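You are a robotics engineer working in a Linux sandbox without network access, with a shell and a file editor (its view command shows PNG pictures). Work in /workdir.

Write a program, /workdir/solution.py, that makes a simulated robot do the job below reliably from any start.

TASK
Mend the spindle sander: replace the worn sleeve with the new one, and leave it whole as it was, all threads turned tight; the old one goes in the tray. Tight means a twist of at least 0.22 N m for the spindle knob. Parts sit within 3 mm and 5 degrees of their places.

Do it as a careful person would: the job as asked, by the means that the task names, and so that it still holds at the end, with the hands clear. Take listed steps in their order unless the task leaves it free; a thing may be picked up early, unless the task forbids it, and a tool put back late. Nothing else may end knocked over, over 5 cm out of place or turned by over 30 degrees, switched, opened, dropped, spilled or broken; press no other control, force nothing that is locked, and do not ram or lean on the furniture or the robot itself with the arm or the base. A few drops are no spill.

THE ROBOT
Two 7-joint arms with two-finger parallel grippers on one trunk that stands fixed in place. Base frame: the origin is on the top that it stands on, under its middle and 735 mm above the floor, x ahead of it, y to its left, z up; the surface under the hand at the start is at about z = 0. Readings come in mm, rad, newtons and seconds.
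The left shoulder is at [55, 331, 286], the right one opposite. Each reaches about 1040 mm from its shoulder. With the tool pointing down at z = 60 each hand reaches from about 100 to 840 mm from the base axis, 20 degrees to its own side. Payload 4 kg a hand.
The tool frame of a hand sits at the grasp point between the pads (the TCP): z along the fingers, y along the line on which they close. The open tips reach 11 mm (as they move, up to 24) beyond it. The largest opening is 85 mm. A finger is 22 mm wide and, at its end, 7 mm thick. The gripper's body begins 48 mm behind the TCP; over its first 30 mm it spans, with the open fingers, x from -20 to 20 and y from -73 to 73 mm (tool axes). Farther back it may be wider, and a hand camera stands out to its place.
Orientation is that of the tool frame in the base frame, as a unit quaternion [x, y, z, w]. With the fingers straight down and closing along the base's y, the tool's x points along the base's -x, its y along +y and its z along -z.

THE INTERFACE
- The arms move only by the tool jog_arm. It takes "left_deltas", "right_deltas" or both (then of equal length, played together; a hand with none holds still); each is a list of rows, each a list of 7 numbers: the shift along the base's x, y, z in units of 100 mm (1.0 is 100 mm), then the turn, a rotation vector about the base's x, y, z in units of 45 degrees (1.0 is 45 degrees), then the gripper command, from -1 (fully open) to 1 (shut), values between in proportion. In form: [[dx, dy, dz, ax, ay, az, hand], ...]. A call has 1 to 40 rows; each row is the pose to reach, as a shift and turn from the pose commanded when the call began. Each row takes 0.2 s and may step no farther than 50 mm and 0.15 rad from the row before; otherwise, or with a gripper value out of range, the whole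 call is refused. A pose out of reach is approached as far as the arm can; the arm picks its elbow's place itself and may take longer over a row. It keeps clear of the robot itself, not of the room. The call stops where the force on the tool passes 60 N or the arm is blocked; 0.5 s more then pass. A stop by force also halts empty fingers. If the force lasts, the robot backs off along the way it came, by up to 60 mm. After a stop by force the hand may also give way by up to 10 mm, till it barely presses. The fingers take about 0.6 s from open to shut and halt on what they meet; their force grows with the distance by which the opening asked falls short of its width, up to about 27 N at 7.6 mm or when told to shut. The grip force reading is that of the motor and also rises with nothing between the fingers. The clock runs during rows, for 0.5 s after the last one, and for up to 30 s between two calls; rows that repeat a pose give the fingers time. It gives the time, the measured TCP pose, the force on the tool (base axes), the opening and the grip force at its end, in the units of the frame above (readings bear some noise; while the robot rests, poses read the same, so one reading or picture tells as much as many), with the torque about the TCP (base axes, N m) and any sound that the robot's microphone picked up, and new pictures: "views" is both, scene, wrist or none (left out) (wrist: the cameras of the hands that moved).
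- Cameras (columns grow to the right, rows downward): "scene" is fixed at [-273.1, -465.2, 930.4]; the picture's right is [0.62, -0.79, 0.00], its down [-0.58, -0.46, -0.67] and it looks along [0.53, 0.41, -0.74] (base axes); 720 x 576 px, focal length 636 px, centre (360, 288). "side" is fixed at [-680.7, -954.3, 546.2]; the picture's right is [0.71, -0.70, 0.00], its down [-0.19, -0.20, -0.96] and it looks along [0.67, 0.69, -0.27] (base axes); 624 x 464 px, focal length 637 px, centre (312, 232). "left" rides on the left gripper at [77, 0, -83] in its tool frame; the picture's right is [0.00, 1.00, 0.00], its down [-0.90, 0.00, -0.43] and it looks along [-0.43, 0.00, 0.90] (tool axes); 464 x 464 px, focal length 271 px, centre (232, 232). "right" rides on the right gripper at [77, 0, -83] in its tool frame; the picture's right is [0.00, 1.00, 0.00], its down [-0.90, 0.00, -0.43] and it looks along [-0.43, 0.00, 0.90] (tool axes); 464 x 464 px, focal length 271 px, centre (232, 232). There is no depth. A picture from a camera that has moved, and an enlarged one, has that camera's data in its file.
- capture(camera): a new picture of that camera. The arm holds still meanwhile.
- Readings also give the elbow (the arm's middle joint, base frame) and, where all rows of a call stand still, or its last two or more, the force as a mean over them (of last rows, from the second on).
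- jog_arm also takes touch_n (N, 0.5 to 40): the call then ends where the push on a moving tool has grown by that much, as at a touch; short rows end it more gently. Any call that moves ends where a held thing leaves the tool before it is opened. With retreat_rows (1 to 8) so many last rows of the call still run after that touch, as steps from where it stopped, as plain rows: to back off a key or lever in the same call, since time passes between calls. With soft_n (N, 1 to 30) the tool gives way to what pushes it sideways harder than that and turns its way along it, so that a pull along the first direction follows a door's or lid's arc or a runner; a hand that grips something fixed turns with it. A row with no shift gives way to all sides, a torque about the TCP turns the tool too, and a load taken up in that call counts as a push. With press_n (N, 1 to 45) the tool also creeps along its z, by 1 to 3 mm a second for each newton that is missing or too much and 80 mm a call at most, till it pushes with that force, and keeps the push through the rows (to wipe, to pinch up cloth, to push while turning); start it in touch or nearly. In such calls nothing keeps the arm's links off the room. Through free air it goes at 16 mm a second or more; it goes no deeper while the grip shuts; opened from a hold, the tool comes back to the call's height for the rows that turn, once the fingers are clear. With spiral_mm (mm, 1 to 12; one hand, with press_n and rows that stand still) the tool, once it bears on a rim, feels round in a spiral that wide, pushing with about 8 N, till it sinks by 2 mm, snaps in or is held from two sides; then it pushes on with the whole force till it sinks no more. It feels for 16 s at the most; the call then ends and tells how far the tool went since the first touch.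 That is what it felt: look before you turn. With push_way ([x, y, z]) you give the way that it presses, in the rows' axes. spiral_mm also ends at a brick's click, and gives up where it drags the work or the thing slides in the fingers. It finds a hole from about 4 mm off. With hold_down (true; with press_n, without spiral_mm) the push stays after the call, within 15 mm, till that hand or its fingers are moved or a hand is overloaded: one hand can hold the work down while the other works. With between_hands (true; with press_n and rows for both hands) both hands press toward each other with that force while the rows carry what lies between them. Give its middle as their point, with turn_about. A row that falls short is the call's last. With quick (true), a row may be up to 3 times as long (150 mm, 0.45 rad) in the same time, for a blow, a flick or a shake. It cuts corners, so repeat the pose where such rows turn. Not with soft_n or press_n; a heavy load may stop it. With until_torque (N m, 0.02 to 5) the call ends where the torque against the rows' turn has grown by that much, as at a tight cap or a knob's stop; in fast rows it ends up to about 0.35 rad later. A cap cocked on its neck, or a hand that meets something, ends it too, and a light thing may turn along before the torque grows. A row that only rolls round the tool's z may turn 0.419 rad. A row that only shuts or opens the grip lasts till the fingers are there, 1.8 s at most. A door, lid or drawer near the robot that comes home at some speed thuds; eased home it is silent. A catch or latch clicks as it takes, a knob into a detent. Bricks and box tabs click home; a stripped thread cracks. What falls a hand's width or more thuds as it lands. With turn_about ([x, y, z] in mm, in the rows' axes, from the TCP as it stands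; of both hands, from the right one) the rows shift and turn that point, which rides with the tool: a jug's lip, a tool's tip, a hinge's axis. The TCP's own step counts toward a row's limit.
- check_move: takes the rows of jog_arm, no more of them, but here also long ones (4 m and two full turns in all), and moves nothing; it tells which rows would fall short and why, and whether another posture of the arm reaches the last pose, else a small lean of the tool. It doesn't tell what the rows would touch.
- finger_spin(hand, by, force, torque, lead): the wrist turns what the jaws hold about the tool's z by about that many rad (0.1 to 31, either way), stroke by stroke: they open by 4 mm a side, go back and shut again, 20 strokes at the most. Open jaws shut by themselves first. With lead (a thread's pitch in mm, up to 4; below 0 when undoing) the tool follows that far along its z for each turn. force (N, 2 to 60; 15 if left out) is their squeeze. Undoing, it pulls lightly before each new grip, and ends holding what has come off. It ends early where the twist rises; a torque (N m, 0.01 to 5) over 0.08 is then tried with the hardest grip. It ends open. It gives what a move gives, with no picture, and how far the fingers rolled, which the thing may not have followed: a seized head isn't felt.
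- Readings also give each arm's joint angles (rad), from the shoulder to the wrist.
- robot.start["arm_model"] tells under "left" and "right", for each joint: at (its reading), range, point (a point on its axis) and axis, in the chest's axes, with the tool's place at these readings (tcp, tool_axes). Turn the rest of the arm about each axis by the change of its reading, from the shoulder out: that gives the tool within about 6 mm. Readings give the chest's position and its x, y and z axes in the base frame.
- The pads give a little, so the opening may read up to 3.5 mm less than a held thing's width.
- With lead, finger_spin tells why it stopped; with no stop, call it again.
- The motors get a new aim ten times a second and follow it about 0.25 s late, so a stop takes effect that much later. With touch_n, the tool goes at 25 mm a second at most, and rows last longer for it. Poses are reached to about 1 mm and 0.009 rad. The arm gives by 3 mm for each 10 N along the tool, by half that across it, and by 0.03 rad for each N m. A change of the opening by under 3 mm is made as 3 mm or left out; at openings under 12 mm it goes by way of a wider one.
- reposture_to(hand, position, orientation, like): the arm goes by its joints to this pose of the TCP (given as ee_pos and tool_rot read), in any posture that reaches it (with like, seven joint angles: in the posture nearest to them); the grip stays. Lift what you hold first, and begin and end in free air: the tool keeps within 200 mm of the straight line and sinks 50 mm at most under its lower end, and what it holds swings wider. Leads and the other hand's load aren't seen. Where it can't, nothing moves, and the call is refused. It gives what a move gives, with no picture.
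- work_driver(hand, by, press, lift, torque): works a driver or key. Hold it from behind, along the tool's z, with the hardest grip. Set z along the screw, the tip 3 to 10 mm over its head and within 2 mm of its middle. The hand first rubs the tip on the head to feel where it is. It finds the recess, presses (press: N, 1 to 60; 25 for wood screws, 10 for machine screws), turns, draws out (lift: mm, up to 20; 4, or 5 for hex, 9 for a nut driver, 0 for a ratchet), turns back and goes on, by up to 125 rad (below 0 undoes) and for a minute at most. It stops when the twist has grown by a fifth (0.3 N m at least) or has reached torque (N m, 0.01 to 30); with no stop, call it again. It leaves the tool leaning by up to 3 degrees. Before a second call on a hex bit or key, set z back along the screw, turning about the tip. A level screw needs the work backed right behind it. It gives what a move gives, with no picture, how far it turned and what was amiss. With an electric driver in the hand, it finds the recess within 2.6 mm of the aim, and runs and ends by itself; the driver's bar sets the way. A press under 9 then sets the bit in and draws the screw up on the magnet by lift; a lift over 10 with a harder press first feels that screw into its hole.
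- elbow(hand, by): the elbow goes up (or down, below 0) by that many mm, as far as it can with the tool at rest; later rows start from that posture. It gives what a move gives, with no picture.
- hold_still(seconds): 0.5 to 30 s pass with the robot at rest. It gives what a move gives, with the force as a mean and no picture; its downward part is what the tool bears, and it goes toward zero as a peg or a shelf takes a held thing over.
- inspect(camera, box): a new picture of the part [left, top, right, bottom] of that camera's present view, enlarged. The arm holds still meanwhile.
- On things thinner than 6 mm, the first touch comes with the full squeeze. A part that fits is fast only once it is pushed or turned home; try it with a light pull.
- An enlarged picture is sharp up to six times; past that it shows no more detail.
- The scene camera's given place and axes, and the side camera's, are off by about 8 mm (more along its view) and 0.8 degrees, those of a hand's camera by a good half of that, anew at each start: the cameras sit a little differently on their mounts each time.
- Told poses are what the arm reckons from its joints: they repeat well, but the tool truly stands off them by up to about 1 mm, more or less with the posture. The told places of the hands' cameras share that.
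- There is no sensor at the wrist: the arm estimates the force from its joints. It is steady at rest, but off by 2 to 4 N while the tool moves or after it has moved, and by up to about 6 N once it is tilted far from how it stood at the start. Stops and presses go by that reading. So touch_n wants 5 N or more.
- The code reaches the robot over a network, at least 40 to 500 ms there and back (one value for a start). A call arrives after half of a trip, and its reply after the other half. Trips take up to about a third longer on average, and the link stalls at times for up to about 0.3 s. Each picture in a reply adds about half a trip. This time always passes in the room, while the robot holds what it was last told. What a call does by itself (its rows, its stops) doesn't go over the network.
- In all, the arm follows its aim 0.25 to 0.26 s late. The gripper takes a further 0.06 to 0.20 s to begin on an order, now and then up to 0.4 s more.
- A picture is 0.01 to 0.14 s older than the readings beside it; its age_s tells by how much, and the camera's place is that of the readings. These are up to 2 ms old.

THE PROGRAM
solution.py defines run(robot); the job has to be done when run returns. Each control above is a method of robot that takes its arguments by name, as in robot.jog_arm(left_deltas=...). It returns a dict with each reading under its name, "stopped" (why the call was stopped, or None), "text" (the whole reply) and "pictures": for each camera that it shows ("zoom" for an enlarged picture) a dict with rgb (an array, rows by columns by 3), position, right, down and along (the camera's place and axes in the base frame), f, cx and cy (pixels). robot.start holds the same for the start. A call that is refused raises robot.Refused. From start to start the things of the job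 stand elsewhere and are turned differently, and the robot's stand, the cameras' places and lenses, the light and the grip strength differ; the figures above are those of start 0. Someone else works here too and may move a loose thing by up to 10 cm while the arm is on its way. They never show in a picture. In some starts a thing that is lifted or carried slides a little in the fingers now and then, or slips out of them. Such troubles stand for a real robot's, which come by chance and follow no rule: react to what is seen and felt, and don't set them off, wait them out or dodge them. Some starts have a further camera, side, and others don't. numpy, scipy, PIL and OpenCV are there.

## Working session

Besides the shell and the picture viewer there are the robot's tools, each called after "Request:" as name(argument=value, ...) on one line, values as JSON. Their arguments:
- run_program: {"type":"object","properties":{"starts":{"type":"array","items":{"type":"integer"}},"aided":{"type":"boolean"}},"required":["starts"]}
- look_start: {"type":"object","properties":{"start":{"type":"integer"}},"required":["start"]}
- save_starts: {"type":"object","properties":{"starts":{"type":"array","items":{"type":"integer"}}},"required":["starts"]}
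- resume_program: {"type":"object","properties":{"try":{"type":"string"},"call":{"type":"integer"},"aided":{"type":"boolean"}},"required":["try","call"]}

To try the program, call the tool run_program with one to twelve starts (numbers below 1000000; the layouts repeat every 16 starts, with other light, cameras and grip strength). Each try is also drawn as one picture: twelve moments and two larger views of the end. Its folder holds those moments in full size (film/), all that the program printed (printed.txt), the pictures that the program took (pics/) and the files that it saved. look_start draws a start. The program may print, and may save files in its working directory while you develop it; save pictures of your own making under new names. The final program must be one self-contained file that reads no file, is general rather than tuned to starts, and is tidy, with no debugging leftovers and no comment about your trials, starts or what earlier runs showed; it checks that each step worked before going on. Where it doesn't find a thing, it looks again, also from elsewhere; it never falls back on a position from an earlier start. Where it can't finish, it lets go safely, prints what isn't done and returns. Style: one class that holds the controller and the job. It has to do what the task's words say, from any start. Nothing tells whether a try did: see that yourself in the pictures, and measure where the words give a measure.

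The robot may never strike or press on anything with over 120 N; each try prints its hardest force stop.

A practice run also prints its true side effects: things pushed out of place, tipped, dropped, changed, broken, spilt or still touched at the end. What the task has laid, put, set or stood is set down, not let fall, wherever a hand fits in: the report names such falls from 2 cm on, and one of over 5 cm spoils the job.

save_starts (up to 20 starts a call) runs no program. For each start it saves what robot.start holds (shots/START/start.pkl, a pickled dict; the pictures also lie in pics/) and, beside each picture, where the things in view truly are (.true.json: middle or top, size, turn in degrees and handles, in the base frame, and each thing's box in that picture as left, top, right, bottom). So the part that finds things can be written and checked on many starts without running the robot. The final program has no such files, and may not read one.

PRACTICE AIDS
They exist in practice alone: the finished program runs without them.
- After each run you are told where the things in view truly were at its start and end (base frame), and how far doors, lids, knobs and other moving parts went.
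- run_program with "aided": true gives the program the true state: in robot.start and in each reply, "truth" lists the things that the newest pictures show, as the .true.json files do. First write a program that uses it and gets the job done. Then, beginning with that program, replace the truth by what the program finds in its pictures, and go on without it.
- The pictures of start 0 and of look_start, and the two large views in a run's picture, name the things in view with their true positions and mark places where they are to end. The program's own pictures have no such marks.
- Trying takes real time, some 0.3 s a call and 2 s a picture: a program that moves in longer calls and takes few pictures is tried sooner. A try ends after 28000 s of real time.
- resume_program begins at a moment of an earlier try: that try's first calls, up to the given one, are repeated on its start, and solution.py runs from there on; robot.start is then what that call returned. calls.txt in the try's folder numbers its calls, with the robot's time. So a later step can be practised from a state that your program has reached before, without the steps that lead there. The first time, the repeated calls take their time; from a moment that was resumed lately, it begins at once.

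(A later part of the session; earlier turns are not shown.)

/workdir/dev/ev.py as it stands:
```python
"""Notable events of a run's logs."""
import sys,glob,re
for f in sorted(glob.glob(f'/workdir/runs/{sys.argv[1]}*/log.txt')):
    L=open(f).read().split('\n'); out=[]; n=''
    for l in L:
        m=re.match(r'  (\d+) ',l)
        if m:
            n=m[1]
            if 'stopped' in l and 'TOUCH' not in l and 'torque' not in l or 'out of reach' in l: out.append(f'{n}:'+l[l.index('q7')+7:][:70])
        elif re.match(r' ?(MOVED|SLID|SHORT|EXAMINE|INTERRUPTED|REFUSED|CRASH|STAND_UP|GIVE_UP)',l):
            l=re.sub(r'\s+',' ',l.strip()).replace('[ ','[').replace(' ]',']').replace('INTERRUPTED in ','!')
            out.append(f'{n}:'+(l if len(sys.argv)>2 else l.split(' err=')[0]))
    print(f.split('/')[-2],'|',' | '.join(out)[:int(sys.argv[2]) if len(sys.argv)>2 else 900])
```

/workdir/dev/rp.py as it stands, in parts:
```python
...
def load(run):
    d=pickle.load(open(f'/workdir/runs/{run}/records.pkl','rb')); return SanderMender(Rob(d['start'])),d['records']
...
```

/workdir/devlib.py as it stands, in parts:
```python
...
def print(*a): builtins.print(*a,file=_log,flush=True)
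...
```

Request:
run_program(starts=[40,41,42,43,44,45])

```text
start 40: the program ran to its end; ended at 608 s after 284 calls; force stops 0; side effects: none; picture: runs/029_start40/film.png
truly, at the start (base frame, mm): new sleeve middle [77.0, -128.0, 37.0], turned -54.0 degrees; drum washer middle [186.0, 32.0, 116.0], turned -97.0 degrees; brass collar middle [186.0, 32.0, 127.0], turned -97.0 degrees; spindle guard middle [218.0, 29.0, 101.0], turned -97.0 degrees; spindle knob middle [186.0, 32.0, 147.0], turned -97.0 degrees; worn sleeve middle [186.0, 32.0, 73.0], turned -97.0 degrees; worn tray top [268.0, 259.0, 6.0], turned -97.0 degrees; leaflet middle [280.0, -323.0, 133.0], turned -96.0 degrees; tray middle [268.0, 259.0, 18.0], turned -97.0 degrees
truly, at the end (base frame, mm): new sleeve middle [186.0, 32.0, 73.0], turned -119.0 degrees; drum washer middle [187.0, 32.0, 116.0], turned -102.0 degrees; brass collar middle [186.0, 33.0, 127.0], turned -97.0 degrees; spindle guard middle [218.0, 28.0, 101.0], turned -96.0 degrees; spindle knob middle [186.0, 32.0, 147.0], turned 49.0 degrees; worn sleeve middle [268.0, 259.0, 43.0], turned -82.0 degrees; worn tray top [268.0, 259.0, 6.0], turned -97.0 degrees; tray middle [268.0, 259.0, 18.0], turned -97.0 degrees; leaflet middle [280.0, -323.0, 133.0], turned -96.0 degrees

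start 41: the program ran to its end; ended at 630 s after 276 calls; force stops 0; side effects: none; picture: runs/029_start41/film.png
truly, at the start (base frame, mm): new sleeve middle [23.0, 97.0, 37.0], turned -144.0 degrees; drum washer middle [186.0, 132.0, 116.0], turned -97.0 degrees; brass collar middle [186.0, 132.0, 127.0], turned -97.0 degrees; spindle guard middle [218.0, 129.0, 101.0], turned -97.0 degrees; spindle knob middle [186.0, 132.0, 147.0], turned -97.0 degrees; worn sleeve middle [186.0, 132.0, 73.0], turned -97.0 degrees; worn tray top [268.0, 359.0, 6.0], turned -97.0 degrees; leaflet middle [269.0, -229.0, 133.0], turned -96.0 degrees; tray middle [268.0, 359.0, 18.0], turned -97.0 degrees
truly, at the end (base frame, mm): new sleeve middle [187.0, 133.0, 73.0], turned -151.0 degrees; drum washer middle [186.0, 132.0, 116.0], turned -96.0 degrees; brass collar middle [187.0, 133.0, 127.0], turned -97.0 degrees; spindle guard middle [219.0, 129.0, 101.0], turned -96.0 degrees; spindle knob middle [186.0, 132.0, 147.0], turned 157.0 degrees; worn sleeve middle [269.0, 360.0, 43.0], turned -81.0 degrees; worn tray top [268.0, 359.0, 6.0], turned -97.0 degrees; tray middle [268.0, 359.0, 18.0], turned -97.0 degrees; leaflet middle [269.0, -229.0, 133.0], turned -96.0 degrees

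start 42: the program ran to its end; ended at 613 s after 279 calls; force stops 0; side effects: none; picture: runs/029_start42/film.png
truly, at the start (base frame, mm): new sleeve middle [85.0, -162.0, 37.0], turned -25.0 degrees; drum washer middle [186.0, 82.0, 116.0], turned -96.0 degrees; brass collar middle [186.0, 82.0, 127.0], turned -96.0 degrees; spindle guard middle [218.0, 79.0, 101.0], turned -96.0 degrees; spindle knob middle [186.0, 82.0, 147.0], turned -96.0 degrees; worn sleeve middle [186.0, 82.0, 73.0], turned -96.0 degrees; worn tray top [268.0, 310.0, 6.0], turned -96.0 degrees; leaflet middle [293.0, -272.0, 133.0], turned -96.0 degrees; tray middle [268.0, 310.0, 18.0], turned -96.0 degrees
truly, at the end (base frame, mm): new sleeve middle [186.0, 83.0, 73.0], turned -30.0 degrees; drum washer middle [186.0, 82.0, 116.0], turned -112.0 degrees; brass collar middle [186.0, 83.0, 127.0], turned -97.0 degrees; spindle guard middle [218.0, 78.0, 101.0], turned -96.0 degrees; spindle knob middle [186.0, 82.0, 147.0], turned 34.0 degrees; worn sleeve middle [267.0, 310.0, 43.0], turned -82.0 degrees; worn tray top [268.0, 310.0, 6.0], turned -96.0 degrees; tray middle [268.0, 310.0, 18.0], turned -96.0 degrees; leaflet middle [293.0, -272.0, 133.0], turned -96.0 degrees

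start 43: the program ran to its end; ended at 35 s after 18 calls; force stops 0; side effects: none; picture: runs/029_start43/film.png
truly, at the start (base frame, mm): new sleeve middle [122.0, -93.0, 37.0], turned -167.0 degrees; drum washer middle [186.0, 132.0, 116.0], turned -97.0 degrees; brass collar middle [186.0, 132.0, 127.0], turned -97.0 degrees; spindle guard middle [218.0, 129.0, 101.0], turned -97.0 degrees; spindle knob middle [186.0, 132.0, 147.0], turned -97.0 degrees; worn sleeve middle [186.0, 132.0, 73.0], turned -97.0 degrees; worn tray top [268.0, 359.0, 6.0], turned -97.0 degrees; leaflet middle [292.0, -222.0, 133.0], turned -97.0 degrees; tray middle [268.0, 359.0, 18.0], turned -97.0 degrees
truly, at the end (base frame, mm): new sleeve middle [122.0, -93.0, 37.0], turned -167.0 degrees; drum washer middle [186.0, 132.0, 116.0], turned -97.0 degrees; brass collar middle [186.0, 132.0, 127.0], turned -97.0 degrees; spindle guard middle [218.0, 129.0, 101.0], turned -97.0 degrees; spindle knob middle [186.0, 132.0, 147.0], turned -97.0 degrees; worn sleeve middle [186.0, 132.0, 73.0], turned -97.0 degrees; worn tray top [268.0, 359.0, 6.0], turned -97.0 degrees; tray middle [268.0, 359.0, 18.0], turned -97.0 degrees
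Stopped, because the hand has no way to the guard. Not done: take the guard off; take the knob off; take the collar off; take the washer off; put the worn sleeve in the tray; put the new sleeve on; put the washer on; put the collar on; put the knob on; put the guard on.

start 44: the program ran to its end; ended at 50 s after 26 calls; force stops 0; side effects: none; picture: runs/029_start44/film.png
truly, at the start (base frame, mm): new sleeve middle [125.0, -105.0, 37.0], turned -73.0 degrees; drum washer middle [186.0, 132.0, 116.0], turned -97.0 degrees; brass collar middle [186.0, 132.0, 127.0], turned -97.0 degrees; spindle guard middle [218.0, 129.0, 101.0], turned -97.0 degrees; spindle knob middle [186.0, 132.0, 147.0], turned -97.0 degrees; worn sleeve middle [186.0, 132.0, 73.0], turned -97.0 degrees; worn tray top [268.0, 359.0, 6.0], turned -97.0 degrees; leaflet middle [280.0, -219.0, 133.0], turned -93.0 degrees; tray middle [268.0, 359.0, 18.0], turned -97.0 degrees
truly, at the end (base frame, mm): new sleeve middle [125.0, -105.0, 37.0], turned -73.0 degrees; drum washer middle [186.0, 132.0, 116.0], turned -97.0 degrees; brass collar middle [186.0, 132.0, 127.0], turned -97.0 degrees; spindle guard middle [218.0, 129.0, 101.0], turned -97.0 degrees; spindle knob middle [186.0, 132.0, 147.0], turned -97.0 degrees; worn sleeve middle [186.0, 132.0, 73.0], turned -97.0 degrees; worn tray top [268.0, 359.0, 6.0], turned -97.0 degrees; tray middle [268.0, 359.0, 18.0], turned -97.0 degrees
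Stopped, because the hand has no way to the guard. Not done: take the guard off; take the knob off; take the collar off; take the washer off; put the worn sleeve in the tray; put the new sleeve on; put the washer on; put the collar on; put the knob on; put the guard on.

start 45: the program ran to its end; ended at 601 s after 276 calls; force stops 0; side effects: none; picture: runs/029_start45/film.png
truly, at the start (base frame, mm): new sleeve middle [110.0, -177.0, 37.0], turned 98.0 degrees; drum washer middle [186.0, 32.0, 116.0], turned -97.0 degrees; brass collar middle [186.0, 32.0, 127.0], turned -97.0 degrees; spindle guard middle [218.0, 29.0, 101.0], turned -97.0 degrees; spindle knob middle [186.0, 32.0, 147.0], turned -97.0 degrees; worn sleeve middle [186.0, 32.0, 73.0], turned -97.0 degrees; worn tray top [268.0, 259.0, 6.0], turned -97.0 degrees; leaflet middle [281.0, -319.0, 133.0], turned -99.0 degrees; tray middle [268.0, 259.0, 18.0], turned -97.0 degrees
truly, at the end (base frame, mm): new sleeve middle [186.0, 32.0, 73.0], turned 106.0 degrees; drum washer middle [186.0, 33.0, 116.0], turned -96.0 degrees; brass collar middle [186.0, 33.0, 127.0], turned -96.0 degrees; spindle guard middle [219.0, 29.0, 101.0], turned -96.0 degrees; spindle knob middle [186.0, 32.0, 147.0], turned 40.0 degrees; worn sleeve middle [268.0, 260.0, 43.0], turned -81.0 degrees; worn tray top [268.0, 259.0, 6.0], turned -97.0 degrees; tray middle [268.0, 259.0, 18.0], turned -97.0 degrees; leaflet middle [281.0, -319.0, 133.0], turned -99.0 degrees
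```

```bash
cd /workdir; python dev/ev.py 029 1200; cat runs/029_start43/log.txt | cut -c1-170; cat runs/029_start44/log.txt | cut -c1-170
```

```text
029_start40 | 150:MOVED new sleeve #38 0.15 off=inf | 155:EXAMINE new sleeve True 0.55 [19. -181.9 37.1] 0 False
029_start41 | 
029_start42 | 162:SHORT new sleeve 72.4
029_start43 | 7:!take the hand has no way to the guard | 10:!take the hand has no way to the guard | 11:right hand out of reach, approached as far as the arm can: row 2 (row  | 11:!take the hand has no way to the guard | 12:right hand out of reach, approached as far as the arm can: row 1 (row  | 12:!take the hand has no way to the guard | 13:right hand out of reach, approached as far as the arm can: row 1 (row  | 13:!take the hand has no way to the guard | 14:right hand out of reach, approached as far as the arm can: row 1 (row  | 14:!take the hand has no way to the guard | 15:right hand out of reach, approached as far as the arm can: row 1 (row  | 15:!take the hand has no way to the guard | 16:right hand out of reach, approached as far as the arm can: row 1 (row  | 16:GIVE_UP | 17:right hand out of reach, approached as far as the arm can: row 1 (row  | 18:right hand out of reach, approached as far as the arm can: row 1 (row 
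029_start44 | 15:!take the hand has no way to the guard | 18:!take the hand has no way to the guard | 19: right hand out of reach, approached as far as the arm can: row 2 (row | 19:!take the hand has no way to the guard | 20: right hand out of reach, approached as far as the arm can: row 1 (row | 20:!take the hand has no way to the guard | 21: right hand out of reach, approached as far as the arm can: row 1 (row | 21:!take the hand has no way to the guard | 22: right hand out of reach, approached as far as the arm can: row 1 (row | 22:!take the hand has no way to the guard | 23: right hand out of reach, approached as far as the arm can: row 1 (row | 23:!take the hand has no way to the guard | 24: right hand out of reach, approached as far as the arm can: row 1 (row | 24:GIVE_UP | 25: right hand out of reach, approached as far as the arm can: row 1 (row | 26: right hand out of reach, approached as far as the arm can: row 1 (row
029_start45 | 
SURVEY
  1 jog7L t=2 p=[249.8 600.8 450.2] y=0 l=0 F=[ 1 -2  0] w=85.0 el=[ 76 345 706] q7=-2.1
 goal [] of 1
 find guard #-1 0.00 None None 
  2 jog7 t=4 p=[259.7 159.5 419.7] y=-0 l=0 F=[0 1 0] w=85.0 el=[ 208 -133  627] q7=-1.4
 find guard #0 0.78 [219.1 128.4 100.5] 0 
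 sander [187.3 131.9] -6.3 [ 77.5   0.9 -83.5]
  4 jog37 t=14 p=[211.6 170.2 299.9] y=-96 l=0 F=[-1  1  0] w=85.0 el=[ 323 -112  532] q7=2.7
 sander [187.  132.4] -6.2 [ 78.5   0.6 -79.8]
  6 elb0 t=16 p=[211.8 170.1 300.3] y=-96 l=0 F=[ 0  1 -1] w=85.0 el=[ 223 -143  626] q7=3.0
 goal [] of 2
 goal [] of 2
 goal [] of 2
  7 jog10 t=20 p=[209.5 251.3 339.5] y=-156 l=0 F=[1 1 1] w=85.0 el=[200 -53 570] q7=2.0
 sander [186.7 132.9] -6.7 [ 78.4   1.  -79.4]
 goal [] of 2
 find tray #2 0.69 [268.3 359.3  17.5] 0 
 find new sleeve #2 0.62 [121.8 -91.8  37.1] 0 
TAKE guard
 goal [] of 1
INTERRUPTED in take the hand has no way to the guard
BACK_OFF
  9 jog4 t=26 p=[210.  250.4 385.5] y=-156 l=0 F=[-1  2 -1] w=85.0 el=[178 -31 557] q7=2.1
  10 elb0 t=27 p=[209.7 250.5 385.4] y=-156 l=0 F=[-1  2 -2] w=85.0 el=[176 -32 559] q7=2.1
TAKE guard
 goal [] of 1
INTERRUPTED in take the hand has no way to the guard
BACK_OFF
  11 jog4 t=29 p=[209.5 249.9 398.4] y=-156 l=0 F=[ 0  1 -1] w=85.0 el=[150 -23 559] q7=2.2 right hand out of reach, approached as far as the arm can: row 2 (row 2: joint
TAKE guard
 goal [] of 1
INTERRUPTED in take the hand has no way to the guard
BACK_OFF
  12 jog4 t=29 p=[209.8 248.5 402.4] y=-156 l=1 F=[ 0  1 -1] w=85.0 el=[150 -22 558] q7=2.2 right hand out of reach, approached as far as the arm can: row 1 (row 1: joint
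TAKE guard
 goal [] of 1
INTERRUPTED in take the hand has no way to the guard
BACK_OFF
  13 jog4 t=30 p=[209.3 247.4 405. ] y=-156 l=1 F=[0 1 0] w=85.0 el=[148 -27 564] q7=2.2 right hand out of reach, approached as far as the arm can: row 1 (row 1: joint 5,
TAKE guard
 goal [] of 1
INTERRUPTED in take the hand has no way to the guard
BACK_OFF
  14 jog4 t=31 p=[208.8 246.6 408.4] y=-156 l=1 F=[ 0  2 -1] w=85.0 el=[148 -25 562] q7=2.2 right hand out of reach, approached as far as the arm can: row 1 (row 1: joint
TAKE guard
 goal [] of 1
INTERRUPTED in take the hand has no way to the guard
BACK_OFF
  15 jog4 t=32 p=[208.7 245.2 412.1] y=-156 l=2 F=[ 0  1 -1] w=85.0 el=[148 -33 570] q7=2.2 right hand out of reach, approached as far as the arm can: row 1 (row 1: joint
TAKE guard
 goal [] of 1
INTERRUPTED in take the hand has no way to the guard
BACK_OFF
  16 jog4 t=33 p=[208.  244.4 415.5] y=-156 l=2 F=[-1  2 -1] w=85.0 el=[148 -31 569] q7=2.2 right hand out of reach, approached as far as the arm can: row 1 (row 1: joint
GIVE_UP
BACK_OFF
  17 jog4 t=34 p=[207.6 242.9 419.4] y=-156 l=2 F=[ 0  2 -2] w=85.0 el=[147 -35 573] q7=2.2 right hand out of reach, approached as far as the arm can: row 1 (row 1: joint
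  18 jog7 t=35 p=[207.9 241.6 422.6] y=-156 l=2 F=[ 0  2 -2] w=85.0 el=[147 -34 572] q7=2.2 right hand out of reach, approached as far as the arm can: row 1 (row 1: joint
END
SURVEY
  1 jog5L t=2 p=[249.6 600.7 450.2] y=-0 l=0 F=[ 0 -1 -2] w=85.1 el=[ 74 346 706] q7=-2.1
  2 elb0 t=4 p=[376.1  -0.4 359. ] y=-0 l=0 F=[ 0  0 -1] w=85.1 el=[ 122 -186  677] q7=2.5
  3 jog5 t=6 p=[259.6  49.7 400.3] y=0 l=0 F=[1 0 1] w=85.1 el=[  63 -195  685] q7=2.3
 find guard #0 0.67 [222.9 127.9 100.5] 0 
 sander [191.1 131.7] -6.8 [ 75.8   0.6 -83.6]
  5 jog15 t=11 p=[215.6 170.1 299.8] y=-97 l=0 F=[ 0 -1  0] w=85.1 el=[ 24 -79 622] q7=0.6
 sander [186.4 132.3] -6.6 [ 76.7   2.7 -74.7]
  7 jog10 t=14 p=[154.7  24.8 329.8] y=-157 l=0 F=[0 0 0] w=85.1 el=[ -38 -219  680] q7=-0.5
 sander [186.2 132. ] -6.6 [ 75.6   2.7 -75.1]
  9 elb0 t=17 p=[154.8  24.8 329.9] y=-157 l=0 F=[0 1 0] w=85.1 el=[   7 -246  695] q7=-0.6
  10 jog6 t=19 p=[175.7 133.5 289.7] y=173 l=0 F=[ 0 -1  0] w=85.1 el=[ -10 -115  641] q7=-1.0
 sander [186.1 132. ] -6.6 [ 75.8   2.6 -75.2]
  12 elb0 t=21 p=[175.7 133.  290. ] y=174 l=0 F=[-1 -1  1] w=85.1 el=[  64 -151  667] q7=-1.3
  13 jog12 t=25 p=[186.2 132.  299.5] y=98 l=0 F=[0 0 0] w=85.1 el=[   9 -126  651] q7=-2.4
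 sander [186.2 132.1] -6.7 [ 76.    2.7 -75.2]
  15 jog16 t=29 p=[210.3 250.3 340.3] y=-157 l=0 F=[1 0 0] w=85.1 el=[ 88 -29 580] q7=-0.7
 sander [186.2 132.1] -6.7 [ 76.    2.8 -75.1]
 goal [] of 2
 find tray #5 0.59 [268.2 359.1  17.5] 0 
 find new sleeve #5 0.56 [ 124.5 -105.4   37.1] 0 
TAKE guard
 goal [] of 1
INTERRUPTED in take the hand has no way to the guard
BACK_OFF
  17 jog4 t=40 p=[209.9 250.5 385. ] y=-157 l=0 F=[2 0 0] w=85.1 el=[111 -16 562] q7=-0.8
  18 elb0 t=42 p=[210.  250.4 384.8] y=-157 l=0 F=[2 0 0] w=85.1 el=[113 -18 563] q7=-0.8
TAKE guard
 goal [] of 1
INTERRUPTED in take the hand has no way to the guard
BACK_OFF
  19 jog4 t=43 p=[209.7 249.5 397.2] y=-157 l=0 F=[ 0  0 -1] w=85.1 el=[132 -18 559] q7=-0.9 right hand out of reach, approached as far as the arm can: row 2 (row 2: join
TAKE guard
 goal [] of 1
INTERRUPTED in take the hand has no way to the guard
BACK_OFF
  20 jog4 t=44 p=[209.4 248.7 400.9] y=-157 l=0 F=[ 0  0 -2] w=85.1 el=[133 -18 559] q7=-0.9 right hand out of reach, approached as far as the arm can: row 1 (row 1: join
TAKE guard
 goal [] of 1
INTERRUPTED in take the hand has no way to the guard
BACK_OFF
  21 jog4 t=45 p=[209.6 247.6 403.1] y=-157 l=1 F=[ 1  0 -1] w=85.1 el=[130 -25 568] q7=-0.9 right hand out of reach, approached as far as the arm can: row 1 (row 1: join
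TAKE guard
 goal [] of 1
INTERRUPTED in take the hand has no way to the guard
BACK_OFF
  22 jog4 t=46 p=[208.4 246.6 407. ] y=-157 l=1 F=[ 2  0 -1] w=85.1 el=[130 -24 566] q7=-0.9 right hand out of reach, approached as far as the arm can: row 1 (row 1: join
TAKE guard
 goal [] of 1
INTERRUPTED in take the hand has no way to the guard
BACK_OFF
  23 jog4 t=47 p=[209.2 246.1 410.1] y=-157 l=1 F=[ 2  0 -1] w=85.1 el=[132 -22 565] q7=-0.9 right hand out of reach, approached as far as the arm can: row 1 (row 1: join
TAKE guard
 goal [] of 1
INTERRUPTED in take the hand has no way to the guard
BACK_OFF
  24 jog4 t=48 p=[208.1 244.8 413.6] y=-157 l=2 F=[ 1 -1  0] w=85.1 el=[129 -29 572] q7=-0.9 right hand out of reach, approached as far as the arm can: row 1 (row 1: join
GIVE_UP
BACK_OFF
  25 jog4 t=49 p=[208.8 243.8 416.9] y=-157 l=2 F=[ 0 -2 -1] w=85.1 el=[131 -26 569] q7=-0.9 right hand out of reach, approached as far as the arm can: row 1 (row 1: join
  26 jog7 t=50 p=[208.1 242.1 419.1] y=-157 l=2 F=[ 0 -1 -2] w=85.1 el=[127 -35 578] q7=-0.9 right hand out of reach, approached as far as the arm can: row 1 (row 1: join
END
```

```bash
cd /workdir; cat dev/rp.py; grep -n "out of reach" runs/029_start43/calls.txt | head -3 | cut -c1-600; python - <<'E'
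import pickle,numpy as np
s=pickle.load(open('/workdir/shots/0/start.pkl','rb'))
for k,v in s['arm_model']['right'].items(): print(k,np.round(v,3).tolist())
for n in (43,44):
    d=pickle.load(open(f'/workdir/runs/029_start{n}/records.pkl','rb'))
    print(n,d['start']['right_joint angles'],d['start']['right_ee_pos'],d['start']['left_joint angles'])
    for r in d['records']: print(r['n'],r['q'],r['tool'][:3,3].round(),r['left'][0])
E
```

```text
"""Replay of recorded pictures through the perception code."""
import sys,pickle,time,rec,collections
exec(''.join(open(f'/workdir/dev/{n}.py').read() for n in('geo','shapes','consts','motion','vision','job')))
np.set_printoptions(precision=2,suppress=True,linewidth=200)
def middle(n,p): return mapped(p,(32-PINS if n=='guard' else 0,0,THINGS[n]['height']/2))
class Rob:
    def __init__(s,start): s.start=start
    def capture(s,camera): return dict(pictures=dict(right=dict(rgb=rec.rgb(s.r),f=s.r['f'],cx=s.r['cx'],cy=s.r['cy'])))
def load(run):
    d=pickle.load(open(f'/workdir/runs/{run}/records.pkl','rb')); return SanderMender(Rob(d['start'])),d['records']
def at(m,r):
    m.robot.r=r; d=m.reading=dict(m.reading); d['right_ee_pos']=r['tool'][:3,3]; d['right_tool_rot']=Rotation.from_matrix(r['tool'][:3,:3]).as_quat(); d['right_width']=r['width']
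    d['left_joint angles'],d['left_ee_pos'],d['left_tool_rot']=r['left']; d['right_joint angles']=r['q']; m.aim={h:m.tool(h) for h in m.aim}
    m.place=dict(r['place']); m.held=r['held']; m.in_hand=r['in_hand']; m.fitted=set(r['fitted']); m.mount=r['mount']; m.span=r['span']
    v=m.look(); v['rgb']=rec.rgb(r); return v
def draw(m,name,pose,v,sc=1,thing=None,im=None,col=(0,255,0)):
    v=m.prepared(name,v); rows=m.outline(thing or THINGS[name],pose,v)[0]
    if im is None: im=cv2.resize(v['rgb'],None,fx=sc,fy=sc,interpolation=cv2.INTER_CUBIC)
    for p in project(v,v['camera'],mapped(pose,rows[:,0])): cv2.circle(im,tuple(int(q) for q in np.round(((p+0.5)*sc-0.5)*8)),6,col,-1,cv2.LINE_AA,3)
    return im
at [0.751, 0.324, -0.03, 1.438, 0.01, 1.379, 2.357]
range [[-3.054, 3.054], [-2.199, 2.199], [-3.054, 3.054], [0.035, 2.531], [-3.054, 3.054], [-2.042, 2.042], [-3.054, 3.054]]
point [[60.0, -330.0, -128.3], [63.7, -333.9, 0.0], [117.0, -292.8, 199.5], [161.5, -242.5, 398.9], [302.2, -93.8, 359.4], [375.9, -20.4, 339.2], [375.9, -20.2, 171.8]]
axis [[0.0, 0.0, 1.0], [-0.682, 0.731, 0.0], [-0.233, -0.218, -0.948], [-0.703, 0.711, 0.01], [-0.697, -0.692, 0.19], [-0.705, 0.71, 0.0], [-0.0, -0.001, 1.0]]Traceback (most recent call last):
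  File "<stdin>", line 3, in <module>
    return _wrapfunc(a, 'round', decimals=decimals, out=out)
    return _wrapit(obj, method, *args, **kwds)
    result = getattr(arr, method)(*args, **kwds)
numpy._core._exceptions._UFuncOutputCastingError: Cannot cast ufunc 'multiply' output from dtype('float64') to dtype('bool') with casting rule 'same_kind'
```

View /workdir/runs/029_start44/film.png

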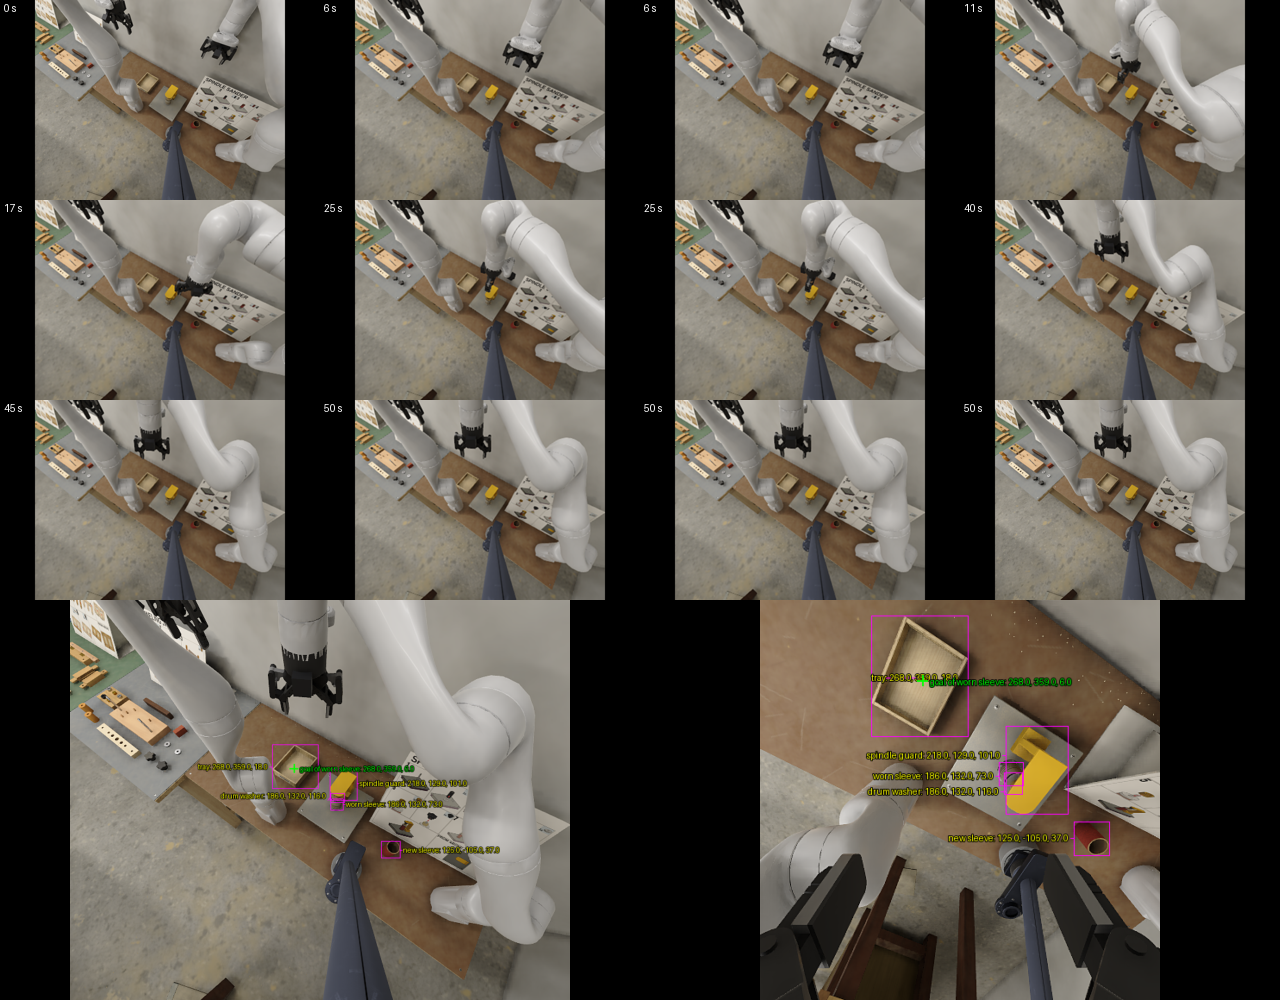

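```bash
cd /workdir; python - <<'E'
import pickle,numpy as np
s=pickle.load(open('/workdir/shots/0/start.pkl','rb'))
print(s['arm_model']['right'].keys())
for n in (43,44):
    d=pickle.load(open(f'/workdir/runs/029_start{n}/records.pkl','rb'))
    print(n,d['start']['right_joint angles'],d['start']['right_ee_pos'],d['start']['left_joint angles'])
    for r in d['records']: print(r['n'],r['q'],r['tool'][:3,3].round(),r['left'][0])
E
head -c 1500 runs/029_start43/calls.txt
python - <<'E'
import pickle,numpy as np,glob
Q=[]
for f in sorted(glob.glob('/workdir/shots/*/start.pkl'),key=lambda f:int(f.split('/')[-2])):
    s=pickle.load(open(f,'rb')); print(f.split('/')[-2],s['right_joint angles'],np.round(s['right_ee_pos']),np.round(s['right_elbow']),'L',s['left_joint angles'],np.round(s['left_ee_pos']))
E
```

```text
dict_keys(['at', 'range', 'point', 'axis', 'slides', 'tcp', 'tool_axes'])
43 [0.401, 0.44, -0.684, 1.258, -2.869, -1.534, -1.047] [376.4, 7.2, 349.2] [-0.166, 0.021, 0.253, 1.698, -0.005, 1.424, -2.721]
3 [0.953, 0.634, -0.658, 0.696, -2.749, -1.894, -1.381] [260. 160. 420.] [-0.456, 0.04, 0.545, 1.363, -0.023, 1.745, -2.147]
5 [0.726, 0.96, -1.562, 1.147, -2.14, -1.806, 2.672] [212. 170. 300.] [-0.456, 0.042, 0.545, 1.363, -0.023, 1.745, -2.147]
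8 [1.124, 0.838, -0.721, 0.597, -2.616, -1.812, 2.039] [210. 251. 340.] [-0.456, 0.04, 0.545, 1.363, -0.023, 1.745, -2.147]
44 [-1.772, -0.503, -2.072, 1.244, -0.438, 1.632, 2.756] [376.0, -0.3, 358.9] [-0.377, 0.066, 0.258, 1.602, -0.017, 1.478, -2.503]
4 [-1.723, -0.316, -2.56, 1.22, -0.171, 1.653, 2.267] [260.  50. 400.] [-0.564, 0.042, 0.429, 1.361, -0.017, 1.744, -2.15]
6 [-1.492, -0.634, -2.292, 1.155, -0.466, 1.538, 0.562] [216. 170. 300.] [-0.564, 0.042, 0.429, 1.361, -0.017, 1.744, -2.15]
8 [-0.941, -0.344, -1.848, 1.602, -0.332, 1.452, -0.476] [155.  25. 330.] [-0.564, 0.044, 0.429, 1.361, -0.017, 1.744, -2.15]
11 [-1.325, -0.555, -2.218, 1.349, -0.431, 1.452, -1.028] [176. 134. 290.] [-0.564, 0.042, 0.429, 1.361, -0.017, 1.744, -2.15]
14 [-1.403, -0.511, -2.337, 1.333, -0.358, 1.442, -2.382] [186. 132. 300.] [-0.564, 0.042, 0.429, 1.361, -0.017, 1.744, -2.15]
16 [-1.721, -0.791, -2.648, 0.597, -0.349, 1.806, -0.735] [210. 250. 340.] [-0.564, 0.042, 0.429, 1.361, -0.017, 1.744, -2.15]
1 2.0 s jog_arm
2 4.1 s jog_arm
3 4.1 s capture
4 13.8 s jog_arm
5 13.9 s capture
6 16.4 s elbow
7 19.5 s jog_arm
8 19.5 s capture
9 25.8 s jog_arm
10 27.4 s elbow
11 28.6 s jog_arm
12 29.4 s jog_arm
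13 30.4 s jog_arm
14 31.2 s jog_arm
15 32.2 s jog_arm
16 33.1 s jog_arm
17 33.9 s jog_arm
18 34.6 s jog_arm
0 [0.75, 0.325, -0.03, 1.438, 0.01, 1.379, 2.358] [376. -20. 316.] [ 161. -243.  685.] L [-1.349, -0.286, -0.881, 1.593, -0.223, 1.728, -2.686] [308. 341. 427.]
1 [0.607, 0.286, -0.169, 1.499, 0.049, 1.36, 2.361] [373. -46. 315.] [ 159. -267.  690.] L [1.895, -0.508, 1.339, 1.501, 0.503, 1.744, 2.649] [403. 364. 404.]
2 [0.916, 0.438, 0.065, 1.059, -0.028, 1.646, 2.283] [373.  50. 381.] [ 173. -192.  667.] L [-0.295, 0.017, 0.171, 1.517, -0.003, 1.607, -2.676] [350. 473. 408.]
3 [0.916, 0.438, 0.063, 1.072, -0.026, 1.632, 2.279] [373.  51. 377.] [ 173. -191.  667.] L [0.346, 0.18, 0.946, 1.562, -0.145, 1.475, -2.532] [399. 483. 358.]
4 [0.812, 0.367, 0.002, 1.377, 0.002, 1.4, 2.33] [376.   4. 315.] [ 168. -224.  679.] L [1.969, -0.651, 0.97, 1.644, 0.548, 1.857, 2.204] [338. 312. 406.]
5 [0.808, 0.374, -0.026, 1.107, 0.01, 1.66, 2.309] [376.  13. 396.] [ 170. -223.  678.] L [0.129, 0.047, 0.291, 1.649, -0.014, 1.449, -2.978] [391. 377. 358.]
6 [0.871, 0.417, 0.023, 1.299, -0.009, 1.426, 2.292] [375.  35. 315.] [ 174. -203.  670.] L [-0.328, 0.127, 0.361, 1.45, -0.044, 1.574, -2.457] [358. 547. 394.]
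7 [0.864, 0.428, -0.003, 1.285, 0.003, 1.429, 2.274] [374.  40. 315.] [ 177. -201.  669.] L [-0.035, 0.117, 0.513, 1.491, -0.056, 1.548, -2.597] [384. 496. 387.]
8 [0.604, 0.262, -0.161, 1.424, 0.042, 1.459, 2.377] [373. -52. 349.] [ 152. -273.  693.] L [0.099, -0.002, -0.059, 1.735, 0.0, 1.408, 2.983] [364. 280. 346.]
9 [0.888, 0.396, 0.096, 0.991, -0.038, 1.756, 2.334] [376.  21. 422.] [ 167. -207.  674.] L [0.286, 0.185, 0.846, 1.494, -0.138, 1.527, -2.583] [410. 475. 374.]
10 [0.812, 0.401, -0.047, 1.326, 0.017, 1.412, 2.286] [375.  25. 315.] [ 177. -215.  673.] L [0.127, 0.089, 0.595, 1.408, -0.052, 1.66, -2.683] [385. 463. 422.]
11 [0.955, 0.393, 0.22, 0.995, -0.086, 1.761, 2.374] [376.  19. 424.] [ 158. -201.  674.] L [-0.278, -0.012, -0.003, 1.457, 0.0, 1.698, -2.869] [356. 411. 436.]
12 [0.895, 0.464, -0.005, 1.225, 0.002, 1.45, 2.241] [371.  63. 315.] [ 182. -186.  662.] L [-0.572, -0.056, -0.176, 1.487, -0.01, 1.71, -2.745] [327. 435. 440.]
13 [0.71, 0.244, -0.01, 1.297, 0.003, 1.6, 2.421] [372. -56. 394.] [ 140. -268.  694.] L [0.023, 0.016, -0.148, 1.754, 0.002, 1.374, 2.971] [368. 276. 335.]
14 [0.742, 0.271, 0.002, 1.257, 0.0, 1.613, 2.4] [374. -41. 395.] [ 146. -258.  691.] L [1.763, -0.595, 1.203, 1.641, 0.559, 1.716, 2.604] [377. 391. 377.]
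15 [0.895, 0.415, 0.061, 1.302, -0.024, 1.424, 2.306] [375.  34. 315.] [ 171. -201.  671.] L [-0.052, 0.068, 0.464, 1.63, -0.03, 1.452, -2.623] [365. 487. 358.]
16 [0.782, 0.316, 0.009, 1.169, -0.003, 1.656, 2.367] [376. -18. 403.] [ 156. -242.  686.] L [1.845, -0.428, 1.41, 1.494, 0.428, 1.707, 2.752] [402. 366. 407.]
17 [0.799, 0.328, 0.016, 1.232, -0.005, 1.581, 2.356] [376. -10. 378.] [ 158. -237.  684.] L [-0.984, 0.887, -1.995, 1.648, 0.824, 1.843, 2.217] [404. 363. 336.]
18 [0.922, 0.511, 0.031, 0.735, -0.016, 1.894, 2.244] [369.  68. 444.] [ 189. -169.  653.] L [-0.461, -0.016, 0.084, 1.628, 0.002, 1.531, -2.599] [325. 489. 384.]
19 [1.319, 0.452, 0.778, 1.358, -0.314, 1.456, 2.585] [376.  20. 316.] [ 114. -150.  662.] L [-1.246, -0.239, -0.906, 1.669, -0.188, 1.621, -2.796] [317. 333. 399.]
20 [0.726, 0.269, -0.014, 1.398, 0.002, 1.475, 2.4] [373. -43. 352.] [ 147. -260.  692.] L [1.738, -0.307, 1.232, 1.667, 0.29, 1.58, 2.623] [359. 287. 384.]
21 [0.829, 0.384, 0.005, 1.353, -0.002, 1.408, 2.314] [376.  14. 315.] [ 170. -218.  676.] L [0.466, 0.059, 0.644, 1.414, -0.037, 1.679, -2.969] [398. 370. 430.]
22 [0.89, 0.415, 0.047, 1.119, -0.017, 1.607, 2.293] [374.  39. 373.] [ 171. -201.  671.] L [0.087, 0.133, 0.639, 1.468, -0.079, 1.566, -2.594] [392. 489. 391.]
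23 [0.874, 0.407, 0.042, 1.316, -0.017, 1.419, 2.307] [375.  29. 315.] [ 171. -206.  672.] L [0.531, 0.134, 0.93, 1.607, -0.108, 1.452, -2.733] [407. 424. 355.]
24 [0.721, 0.272, -0.028, 1.344, 0.009, 1.527, 2.393] [374. -42. 368.] [ 148. -260.  691.] L [1.639, -0.204, 1.286, 1.775, 0.199, 1.428, 2.754] [361. 285. 346.]
25 [0.895, 0.422, 0.047, 1.127, -0.019, 1.592, 2.288] [374.  42. 367.] [ 172. -199.  670.] L [-0.122, 0.113, 0.422, 1.573, -0.047, 1.463, -2.594] [381. 499. 361.]
26 [0.883, 0.403, 0.051, 1.098, -0.019, 1.641, 2.307] [375.  32. 386.] [ 169. -206.  673.] L [-0.681, -0.087, -0.199, 1.532, -0.017, 1.695, -2.663] [307. 448. 434.]
27 [0.895, 0.421, 0.051, 1.101, -0.021, 1.621, 2.29] [374.  41. 376.] [ 172. -199.  670.] L [-0.099, 0.101, 0.356, 1.545, -0.035, 1.503, -2.684] [389. 472. 373.]
28 [0.915, 0.445, 0.049, 1.164, -0.021, 1.534, 2.272] [372.  55. 344.] [ 175. -190.  666.] L [-0.094, 0.138, 0.403, 1.559, -0.054, 1.456, -2.641] [397. 485. 356.]
29 [0.707, 0.241, -0.01, 1.26, 0.003, 1.639, 2.424] [372. -58. 407.] [ 140. -269.  694.] L [1.791, -0.445, 1.428, 1.684, 0.443, 1.527, 2.745] [397. 372. 348.]
30 [0.791, 0.269, 0.08, 1.19, -0.023, 1.682, 2.424] [374. -43. 417.] [ 143. -254.  691.] L [1.785, -0.476, 1.292, 1.471, 0.469, 1.785, 2.724] [388. 381. 423.]
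31 [0.901, 0.447, 0.03, 1.253, -0.012, 1.442, 2.269] [372.  52. 315.] [ 177. -191.  665.] L [-0.157, 0.312, 0.623, 1.396, -0.182, 1.491, -2.372] [420. 571. 349.]
32 [0.787, 0.326, 0.0, 1.269, 0.0, 1.546, 2.354] [376. -11. 367.] [ 159. -238.  684.] L [0.454, 0.105, 0.588, 1.613, -0.058, 1.442, -3.005] [415. 352. 354.]
33 [0.803, 0.37, -0.017, 1.372, 0.007, 1.4, 2.321] [376.   6. 315.] [ 170. -224.  678.] L [-1.962, -0.749, -0.99, 1.728, -0.63, 1.827, -2.203] [348. 301. 357.]
34 [1.173, 0.419, 0.525, 1.344, -0.208, 1.433, 2.484] [375.  24. 315.] [ 133. -172.  669.] L [0.105, 0.164, 0.609, 1.515, -0.094, 1.491, -2.637] [410. 475. 366.]
35 [0.908, 0.49, 0.014, 0.819, -0.007, 1.831, 2.246] [371.  64. 429.] [ 186. -177.  657.] L [0.161, 0.202, 0.735, 1.501, -0.136, 1.491, -2.567] [416. 487. 362.]
36 [0.613, 0.284, -0.162, 1.501, 0.047, 1.361, 2.363] [373. -46. 315.] [ 159. -267.  690.] L [-0.922, 0.705, -1.997, 1.667, 0.648, 1.768, 2.096] [361. 285. 365.]
37 [0.75, 0.283, 0.002, 1.363, -0.002, 1.496, 2.391] [375. -36. 356.] [ 150. -254.  690.] L [1.527, -0.29, 1.089, 1.658, 0.257, 1.62, 2.698] [344. 304. 398.]
38 [1.042, 0.407, 0.309, 1.33, -0.122, 1.422, 2.403] [375.  26. 315.] [ 150. -188.  671.] L [-0.262, 0.283, 0.492, 1.401, -0.133, 1.489, -2.393] [410. 576. 353.]
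39 [0.873, 0.405, 0.033, 1.173, -0.014, 1.562, 2.297] [375.  32. 360.] [ 171. -206.  672.] L [-0.543, -0.052, -0.162, 1.497, -0.009, 1.698, -2.759] [329. 432. 436.]
100 [0.813, 0.353, 0.017, 1.396, -0.007, 1.389, 2.34] [376.  -1. 315.] [ 164. -228.  681.] L [1.745, -0.515, 0.972, 1.592, 0.433, 1.834, 2.421] [326. 324. 430.]
101 [0.789, 0.321, 0.012, 1.351, -0.003, 1.47, 2.367] [376. -15. 344.] [ 157. -240.  685.] L [1.852, -0.428, 1.438, 1.552, 0.426, 1.642, 2.747] [405. 363. 387.]
102 [1.314, 0.443, 0.822, 1.189, -0.321, 1.637, 2.574] [376.  20. 373.] [ 114. -153.  664.] L [-1.11, -0.103, -0.56, 1.613, -0.054, 1.614, -2.592] [305. 450. 408.]
103 [0.915, 0.464, 0.03, 1.227, -0.014, 1.45, 2.253] [371.  62. 315.] [ 179. -184.  662.] L [-0.103, 0.152, 0.353, 1.414, -0.052, 1.585, -2.69] [411. 474. 396.]
1000 [0.813, 0.342, 0.017, 1.215, -0.007, 1.583, 2.344] [376.  -1. 376.] [ 161. -231.  682.] L [1.873, -0.379, 1.55, 1.632, 0.38, 1.52, 2.796] [410. 357. 356.]
1001 [0.922, 0.44, 0.075, 1.265, -0.031, 1.436, 2.292] [373.  48. 315.] [ 173. -190.  666.] L [-0.002, 0.106, 0.576, 1.518, -0.061, 1.532, -2.562] [376. 502. 383.]
1002 [0.92, 0.445, 0.054, 1.129, -0.024, 1.567, 2.272] [372.  56. 355.] [ 174. -189.  665.] L [0.136, 0.154, 0.665, 1.473, -0.094, 1.545, -2.613] [405. 480. 383.]
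1003 [0.897, 0.421, 0.058, 1.059, -0.024, 1.662, 2.295] [374.  40. 389.] [ 171. -199.  670.] L [-0.058, 0.098, 0.318, 1.583, -0.031, 1.466, -2.763] [396. 447. 362.]
1004 [0.922, 0.445, 0.063, 1.087, -0.026, 1.611, 2.274] [372.  55. 368.] [ 174. -189.  666.] L [0.445, 0.166, 0.925, 1.606, -0.133, 1.435, -2.649] [409. 446. 348.]
1005 [0.782, 0.337, -0.021, 1.213, 0.005, 1.592, 2.339] [376.  -4. 380.] [ 163. -236.  683.] L [0.257, 0.218, 0.819, 1.436, -0.159, 1.555, -2.59] [425. 472. 380.]
```

Request:
save_starts(starts=[43,44,2002,2003,2006,2007,2009,2011,2012,2015,2018,2019,2022,2023,2025,2027,2028,2031,2043,2044])

```text
shots/43: start.pkl, pics/000_scene.true.json, pics/000_right.true.json, pics/000_left.true.json, pics/000_side.true.json
shots/44: start.pkl, pics/000_scene.true.json, pics/000_right.true.json, pics/000_left.true.json, pics/000_side.true.json
shots/2002: start.pkl, pics/000_scene.true.json, pics/000_right.true.json, pics/000_left.true.json, pics/000_side.true.json
shots/2003: start.pkl, pics/000_scene.true.json, pics/000_right.true.json, pics/000_left.true.json, pics/000_side.true.json
shots/2006: start.pkl, pics/000_scene.true.json, pics/000_right.true.json, pics/000_left.true.json, pics/000_side.true.json
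shots/2007: start.pkl, pics/000_scene.true.json, pics/000_right.true.json, pics/000_left.true.json, pics/000_side.true.json
shots/2009: start.pkl, pics/000_scene.true.json, pics/000_right.true.json, pics/000_left.true.json, pics/000_side.true.json
shots/2011: start.pkl, pics/000_scene.true.json, pics/000_right.true.json, pics/000_left.true.json, pics/000_side.true.json
shots/2012: start.pkl, pics/000_scene.true.json, pics/000_right.true.json, pics/000_left.true.json, pics/000_side.true.json
shots/2015: start.pkl, pics/000_scene.true.json, pics/000_right.true.json, pics/000_left.true.json, pics/000_side.true.json
shots/2018: start.pkl, pics/000_scene.true.json, pics/000_right.true.json, pics/000_left.true.json, pics/000_side.true.json
shots/2019: start.pkl, pics/000_scene.true.json, pics/000_right.true.json, pics/000_left.true.json, pics/000_side.true.json
shots/2022: start.pkl, pics/000_scene.true.json, pics/000_right.true.json, pics/000_left.true.json, pics/000_side.true.json
shots/2023: start.pkl, pics/000_scene.true.json, pics/000_right.true.json, pics/000_left.true.json, pics/000_side.true.json
shots/2025: start.pkl, pics/000_scene.true.json, pics/000_right.true.json, pics/000_left.true.json, pics/000_side.true.json
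shots/2027: start.pkl, pics/000_scene.true.json, pics/000_right.true.json, pics/000_left.true.json, pics/000_side.true.json
shots/2028: start.pkl, pics/000_scene.true.json, pics/000_right.true.json, pics/000_left.true.json, pics/000_side.true.json
shots/2031: start.pkl, pics/000_scene.true.json, pics/000_right.true.json, pics/000_left.true.json, pics/000_side.true.json
shots/2043: start.pkl, pics/000_scene.true.json, pics/000_right.true.json, pics/000_left.true.json, pics/000_side.true.json
shots/2044: start.pkl, pics/000_scene.true.json, pics/000_right.true.json, pics/000_left.true.json, pics/000_side.true.json
```

Request:
save_starts(starts=[2034,2035,2038,2039,2041,2047,2050,2051,2054,2055,2057,2059,2060,2063,2066,2067,2070,2073,2075,2076])

```text
shots/2034: start.pkl, pics/000_scene.true.json, pics/000_right.true.json, pics/000_left.true.json, pics/000_side.true.json
shots/2035: start.pkl, pics/000_scene.true.json, pics/000_right.true.json, pics/000_left.true.json, pics/000_side.true.json
shots/2038: start.pkl, pics/000_scene.true.json, pics/000_right.true.json, pics/000_left.true.json, pics/000_side.true.json
shots/2039: start.pkl, pics/000_scene.true.json, pics/000_right.true.json, pics/000_left.true.json, pics/000_side.true.json
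shots/2041: start.pkl, pics/000_scene.true.json, pics/000_right.true.json, pics/000_left.true.json, pics/000_side.true.json
shots/2047: start.pkl, pics/000_scene.true.json, pics/000_right.true.json, pics/000_left.true.json, pics/000_side.true.json
shots/2050: start.pkl, pics/000_scene.true.json, pics/000_right.true.json, pics/000_left.true.json, pics/000_side.true.json
shots/2051: start.pkl, pics/000_scene.true.json, pics/000_right.true.json, pics/000_left.true.json, pics/000_side.true.json
shots/2054: start.pkl, pics/000_scene.true.json, pics/000_right.true.json, pics/000_left.true.json, pics/000_side.true.json
shots/2055: start.pkl, pics/000_scene.true.json, pics/000_right.true.json, pics/000_left.true.json, pics/000_side.true.json
shots/2057: start.pkl, pics/000_scene.true.json, pics/000_right.true.json, pics/000_left.true.json, pics/000_side.true.json
shots/2059: start.pkl, pics/000_scene.true.json, pics/000_right.true.json, pics/000_left.true.json, pics/000_side.true.json
shots/2060: start.pkl, pics/000_scene.true.json, pics/000_right.true.json, pics/000_left.true.json, pics/000_side.true.json
shots/2063: start.pkl, pics/000_scene.true.json, pics/000_right.true.json, pics/000_left.true.json, pics/000_side.true.json
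shots/2066: start.pkl, pics/000_scene.true.json, pics/000_right.true.json, pics/000_left.true.json, pics/000_side.true.json
shots/2067: start.pkl, pics/000_scene.true.json, pics/000_right.true.json, pics/000_left.true.json, pics/000_side.true.json
shots/2070: start.pkl, pics/000_scene.true.json, pics/000_right.true.json, pics/000_left.true.json, pics/000_side.true.json
shots/2073: start.pkl, pics/000_scene.true.json, pics/000_right.true.json, pics/000_left.true.json, pics/000_side.true.json
shots/2075: start.pkl, pics/000_scene.true.json, pics/000_right.true.json, pics/000_left.true.json, pics/000_side.true.json
shots/2076: start.pkl, pics/000_scene.true.json, pics/000_right.true.json, pics/000_left.true.json, pics/000_side.true.json
```

```bash
cd /workdir; python - <<'E'
import pickle,numpy as np,glob
for f in sorted(glob.glob('/workdir/shots/2???/start.pkl'),key=lambda f:int(f.split('/')[-2])):
    s=pickle.load(open(f,'rb')); q=np.array(s['right_joint angles']); n=int(f.split('/')[-2])
    if abs(q[2])>0.4 or q[1]<0 or abs(q[4])>.4: print(n,n%16,q.round(2),np.round(s['right_ee_pos']),np.round(s['right_elbow']))
    l=np.array(s['left_joint angles'])
    if abs(l[4])>1 or l[5]<0 or abs(l[2])>2.1: print(n,'L',l)
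E
```

```text
2003 3 [ 1.38  0.44  0.93  1.31  2.79 -1.56 -0.5 ] [376.   5. 348.] [ 102. -150.  664.]
2012 12 [ 0.29  0.49 -0.96  1.11 -2.74 -1.72 -1.13] [376.   0. 399.] [ 248. -283.  659.]
2022 6 [ 1.37  0.47  0.9   1.29 -0.36  1.55  2.62] [376.  19. 341.] [ 106. -142.  659.]
2025 9 [-1.77 -0.52 -2.12  1.35 -0.44  1.51  2.75] [377.   8. 315.] [  88. -116.  647.]
2027 11 [ 1.12  0.42  0.44  1.33 -0.17  1.43  2.45] [375.  26. 315.] [ 140. -178.  670.]
2028 12 [ 1.41  0.46  0.96  1.41  2.77 -1.46 -0.46] [376.   3. 315.] [  98. -142.  660.]
2035 3 [ 0.56  0.55 -0.69  1.09  0.34  1.6   1.98] [370.  69. 348.] [ 248. -221.  646.]
2038 6 [ 1.16  0.41  0.6   1.   -0.23  1.79  2.5 ] [376.  12. 429.] [ 134. -177.  671.]
2047 15 [ 0.38  0.46 -0.75  1.23 -2.83 -1.56 -1.08] [376.  13. 353.] [ 234. -268.  664.]
2050 2 [ 1.29  0.43  0.79  1.17 -0.3   1.66  2.57] [376.  14. 383.] [ 116. -161.  667.]
2054 6 [ 0.54  0.56 -0.72  1.11  0.36  1.58  1.96] [370.  70. 340.] [ 254. -222.  643.]
2073 9 [ 1.12  0.41  0.43  1.34 -0.17  1.43  2.45] [376.  24. 315.] [ 140. -179.  670.]
```

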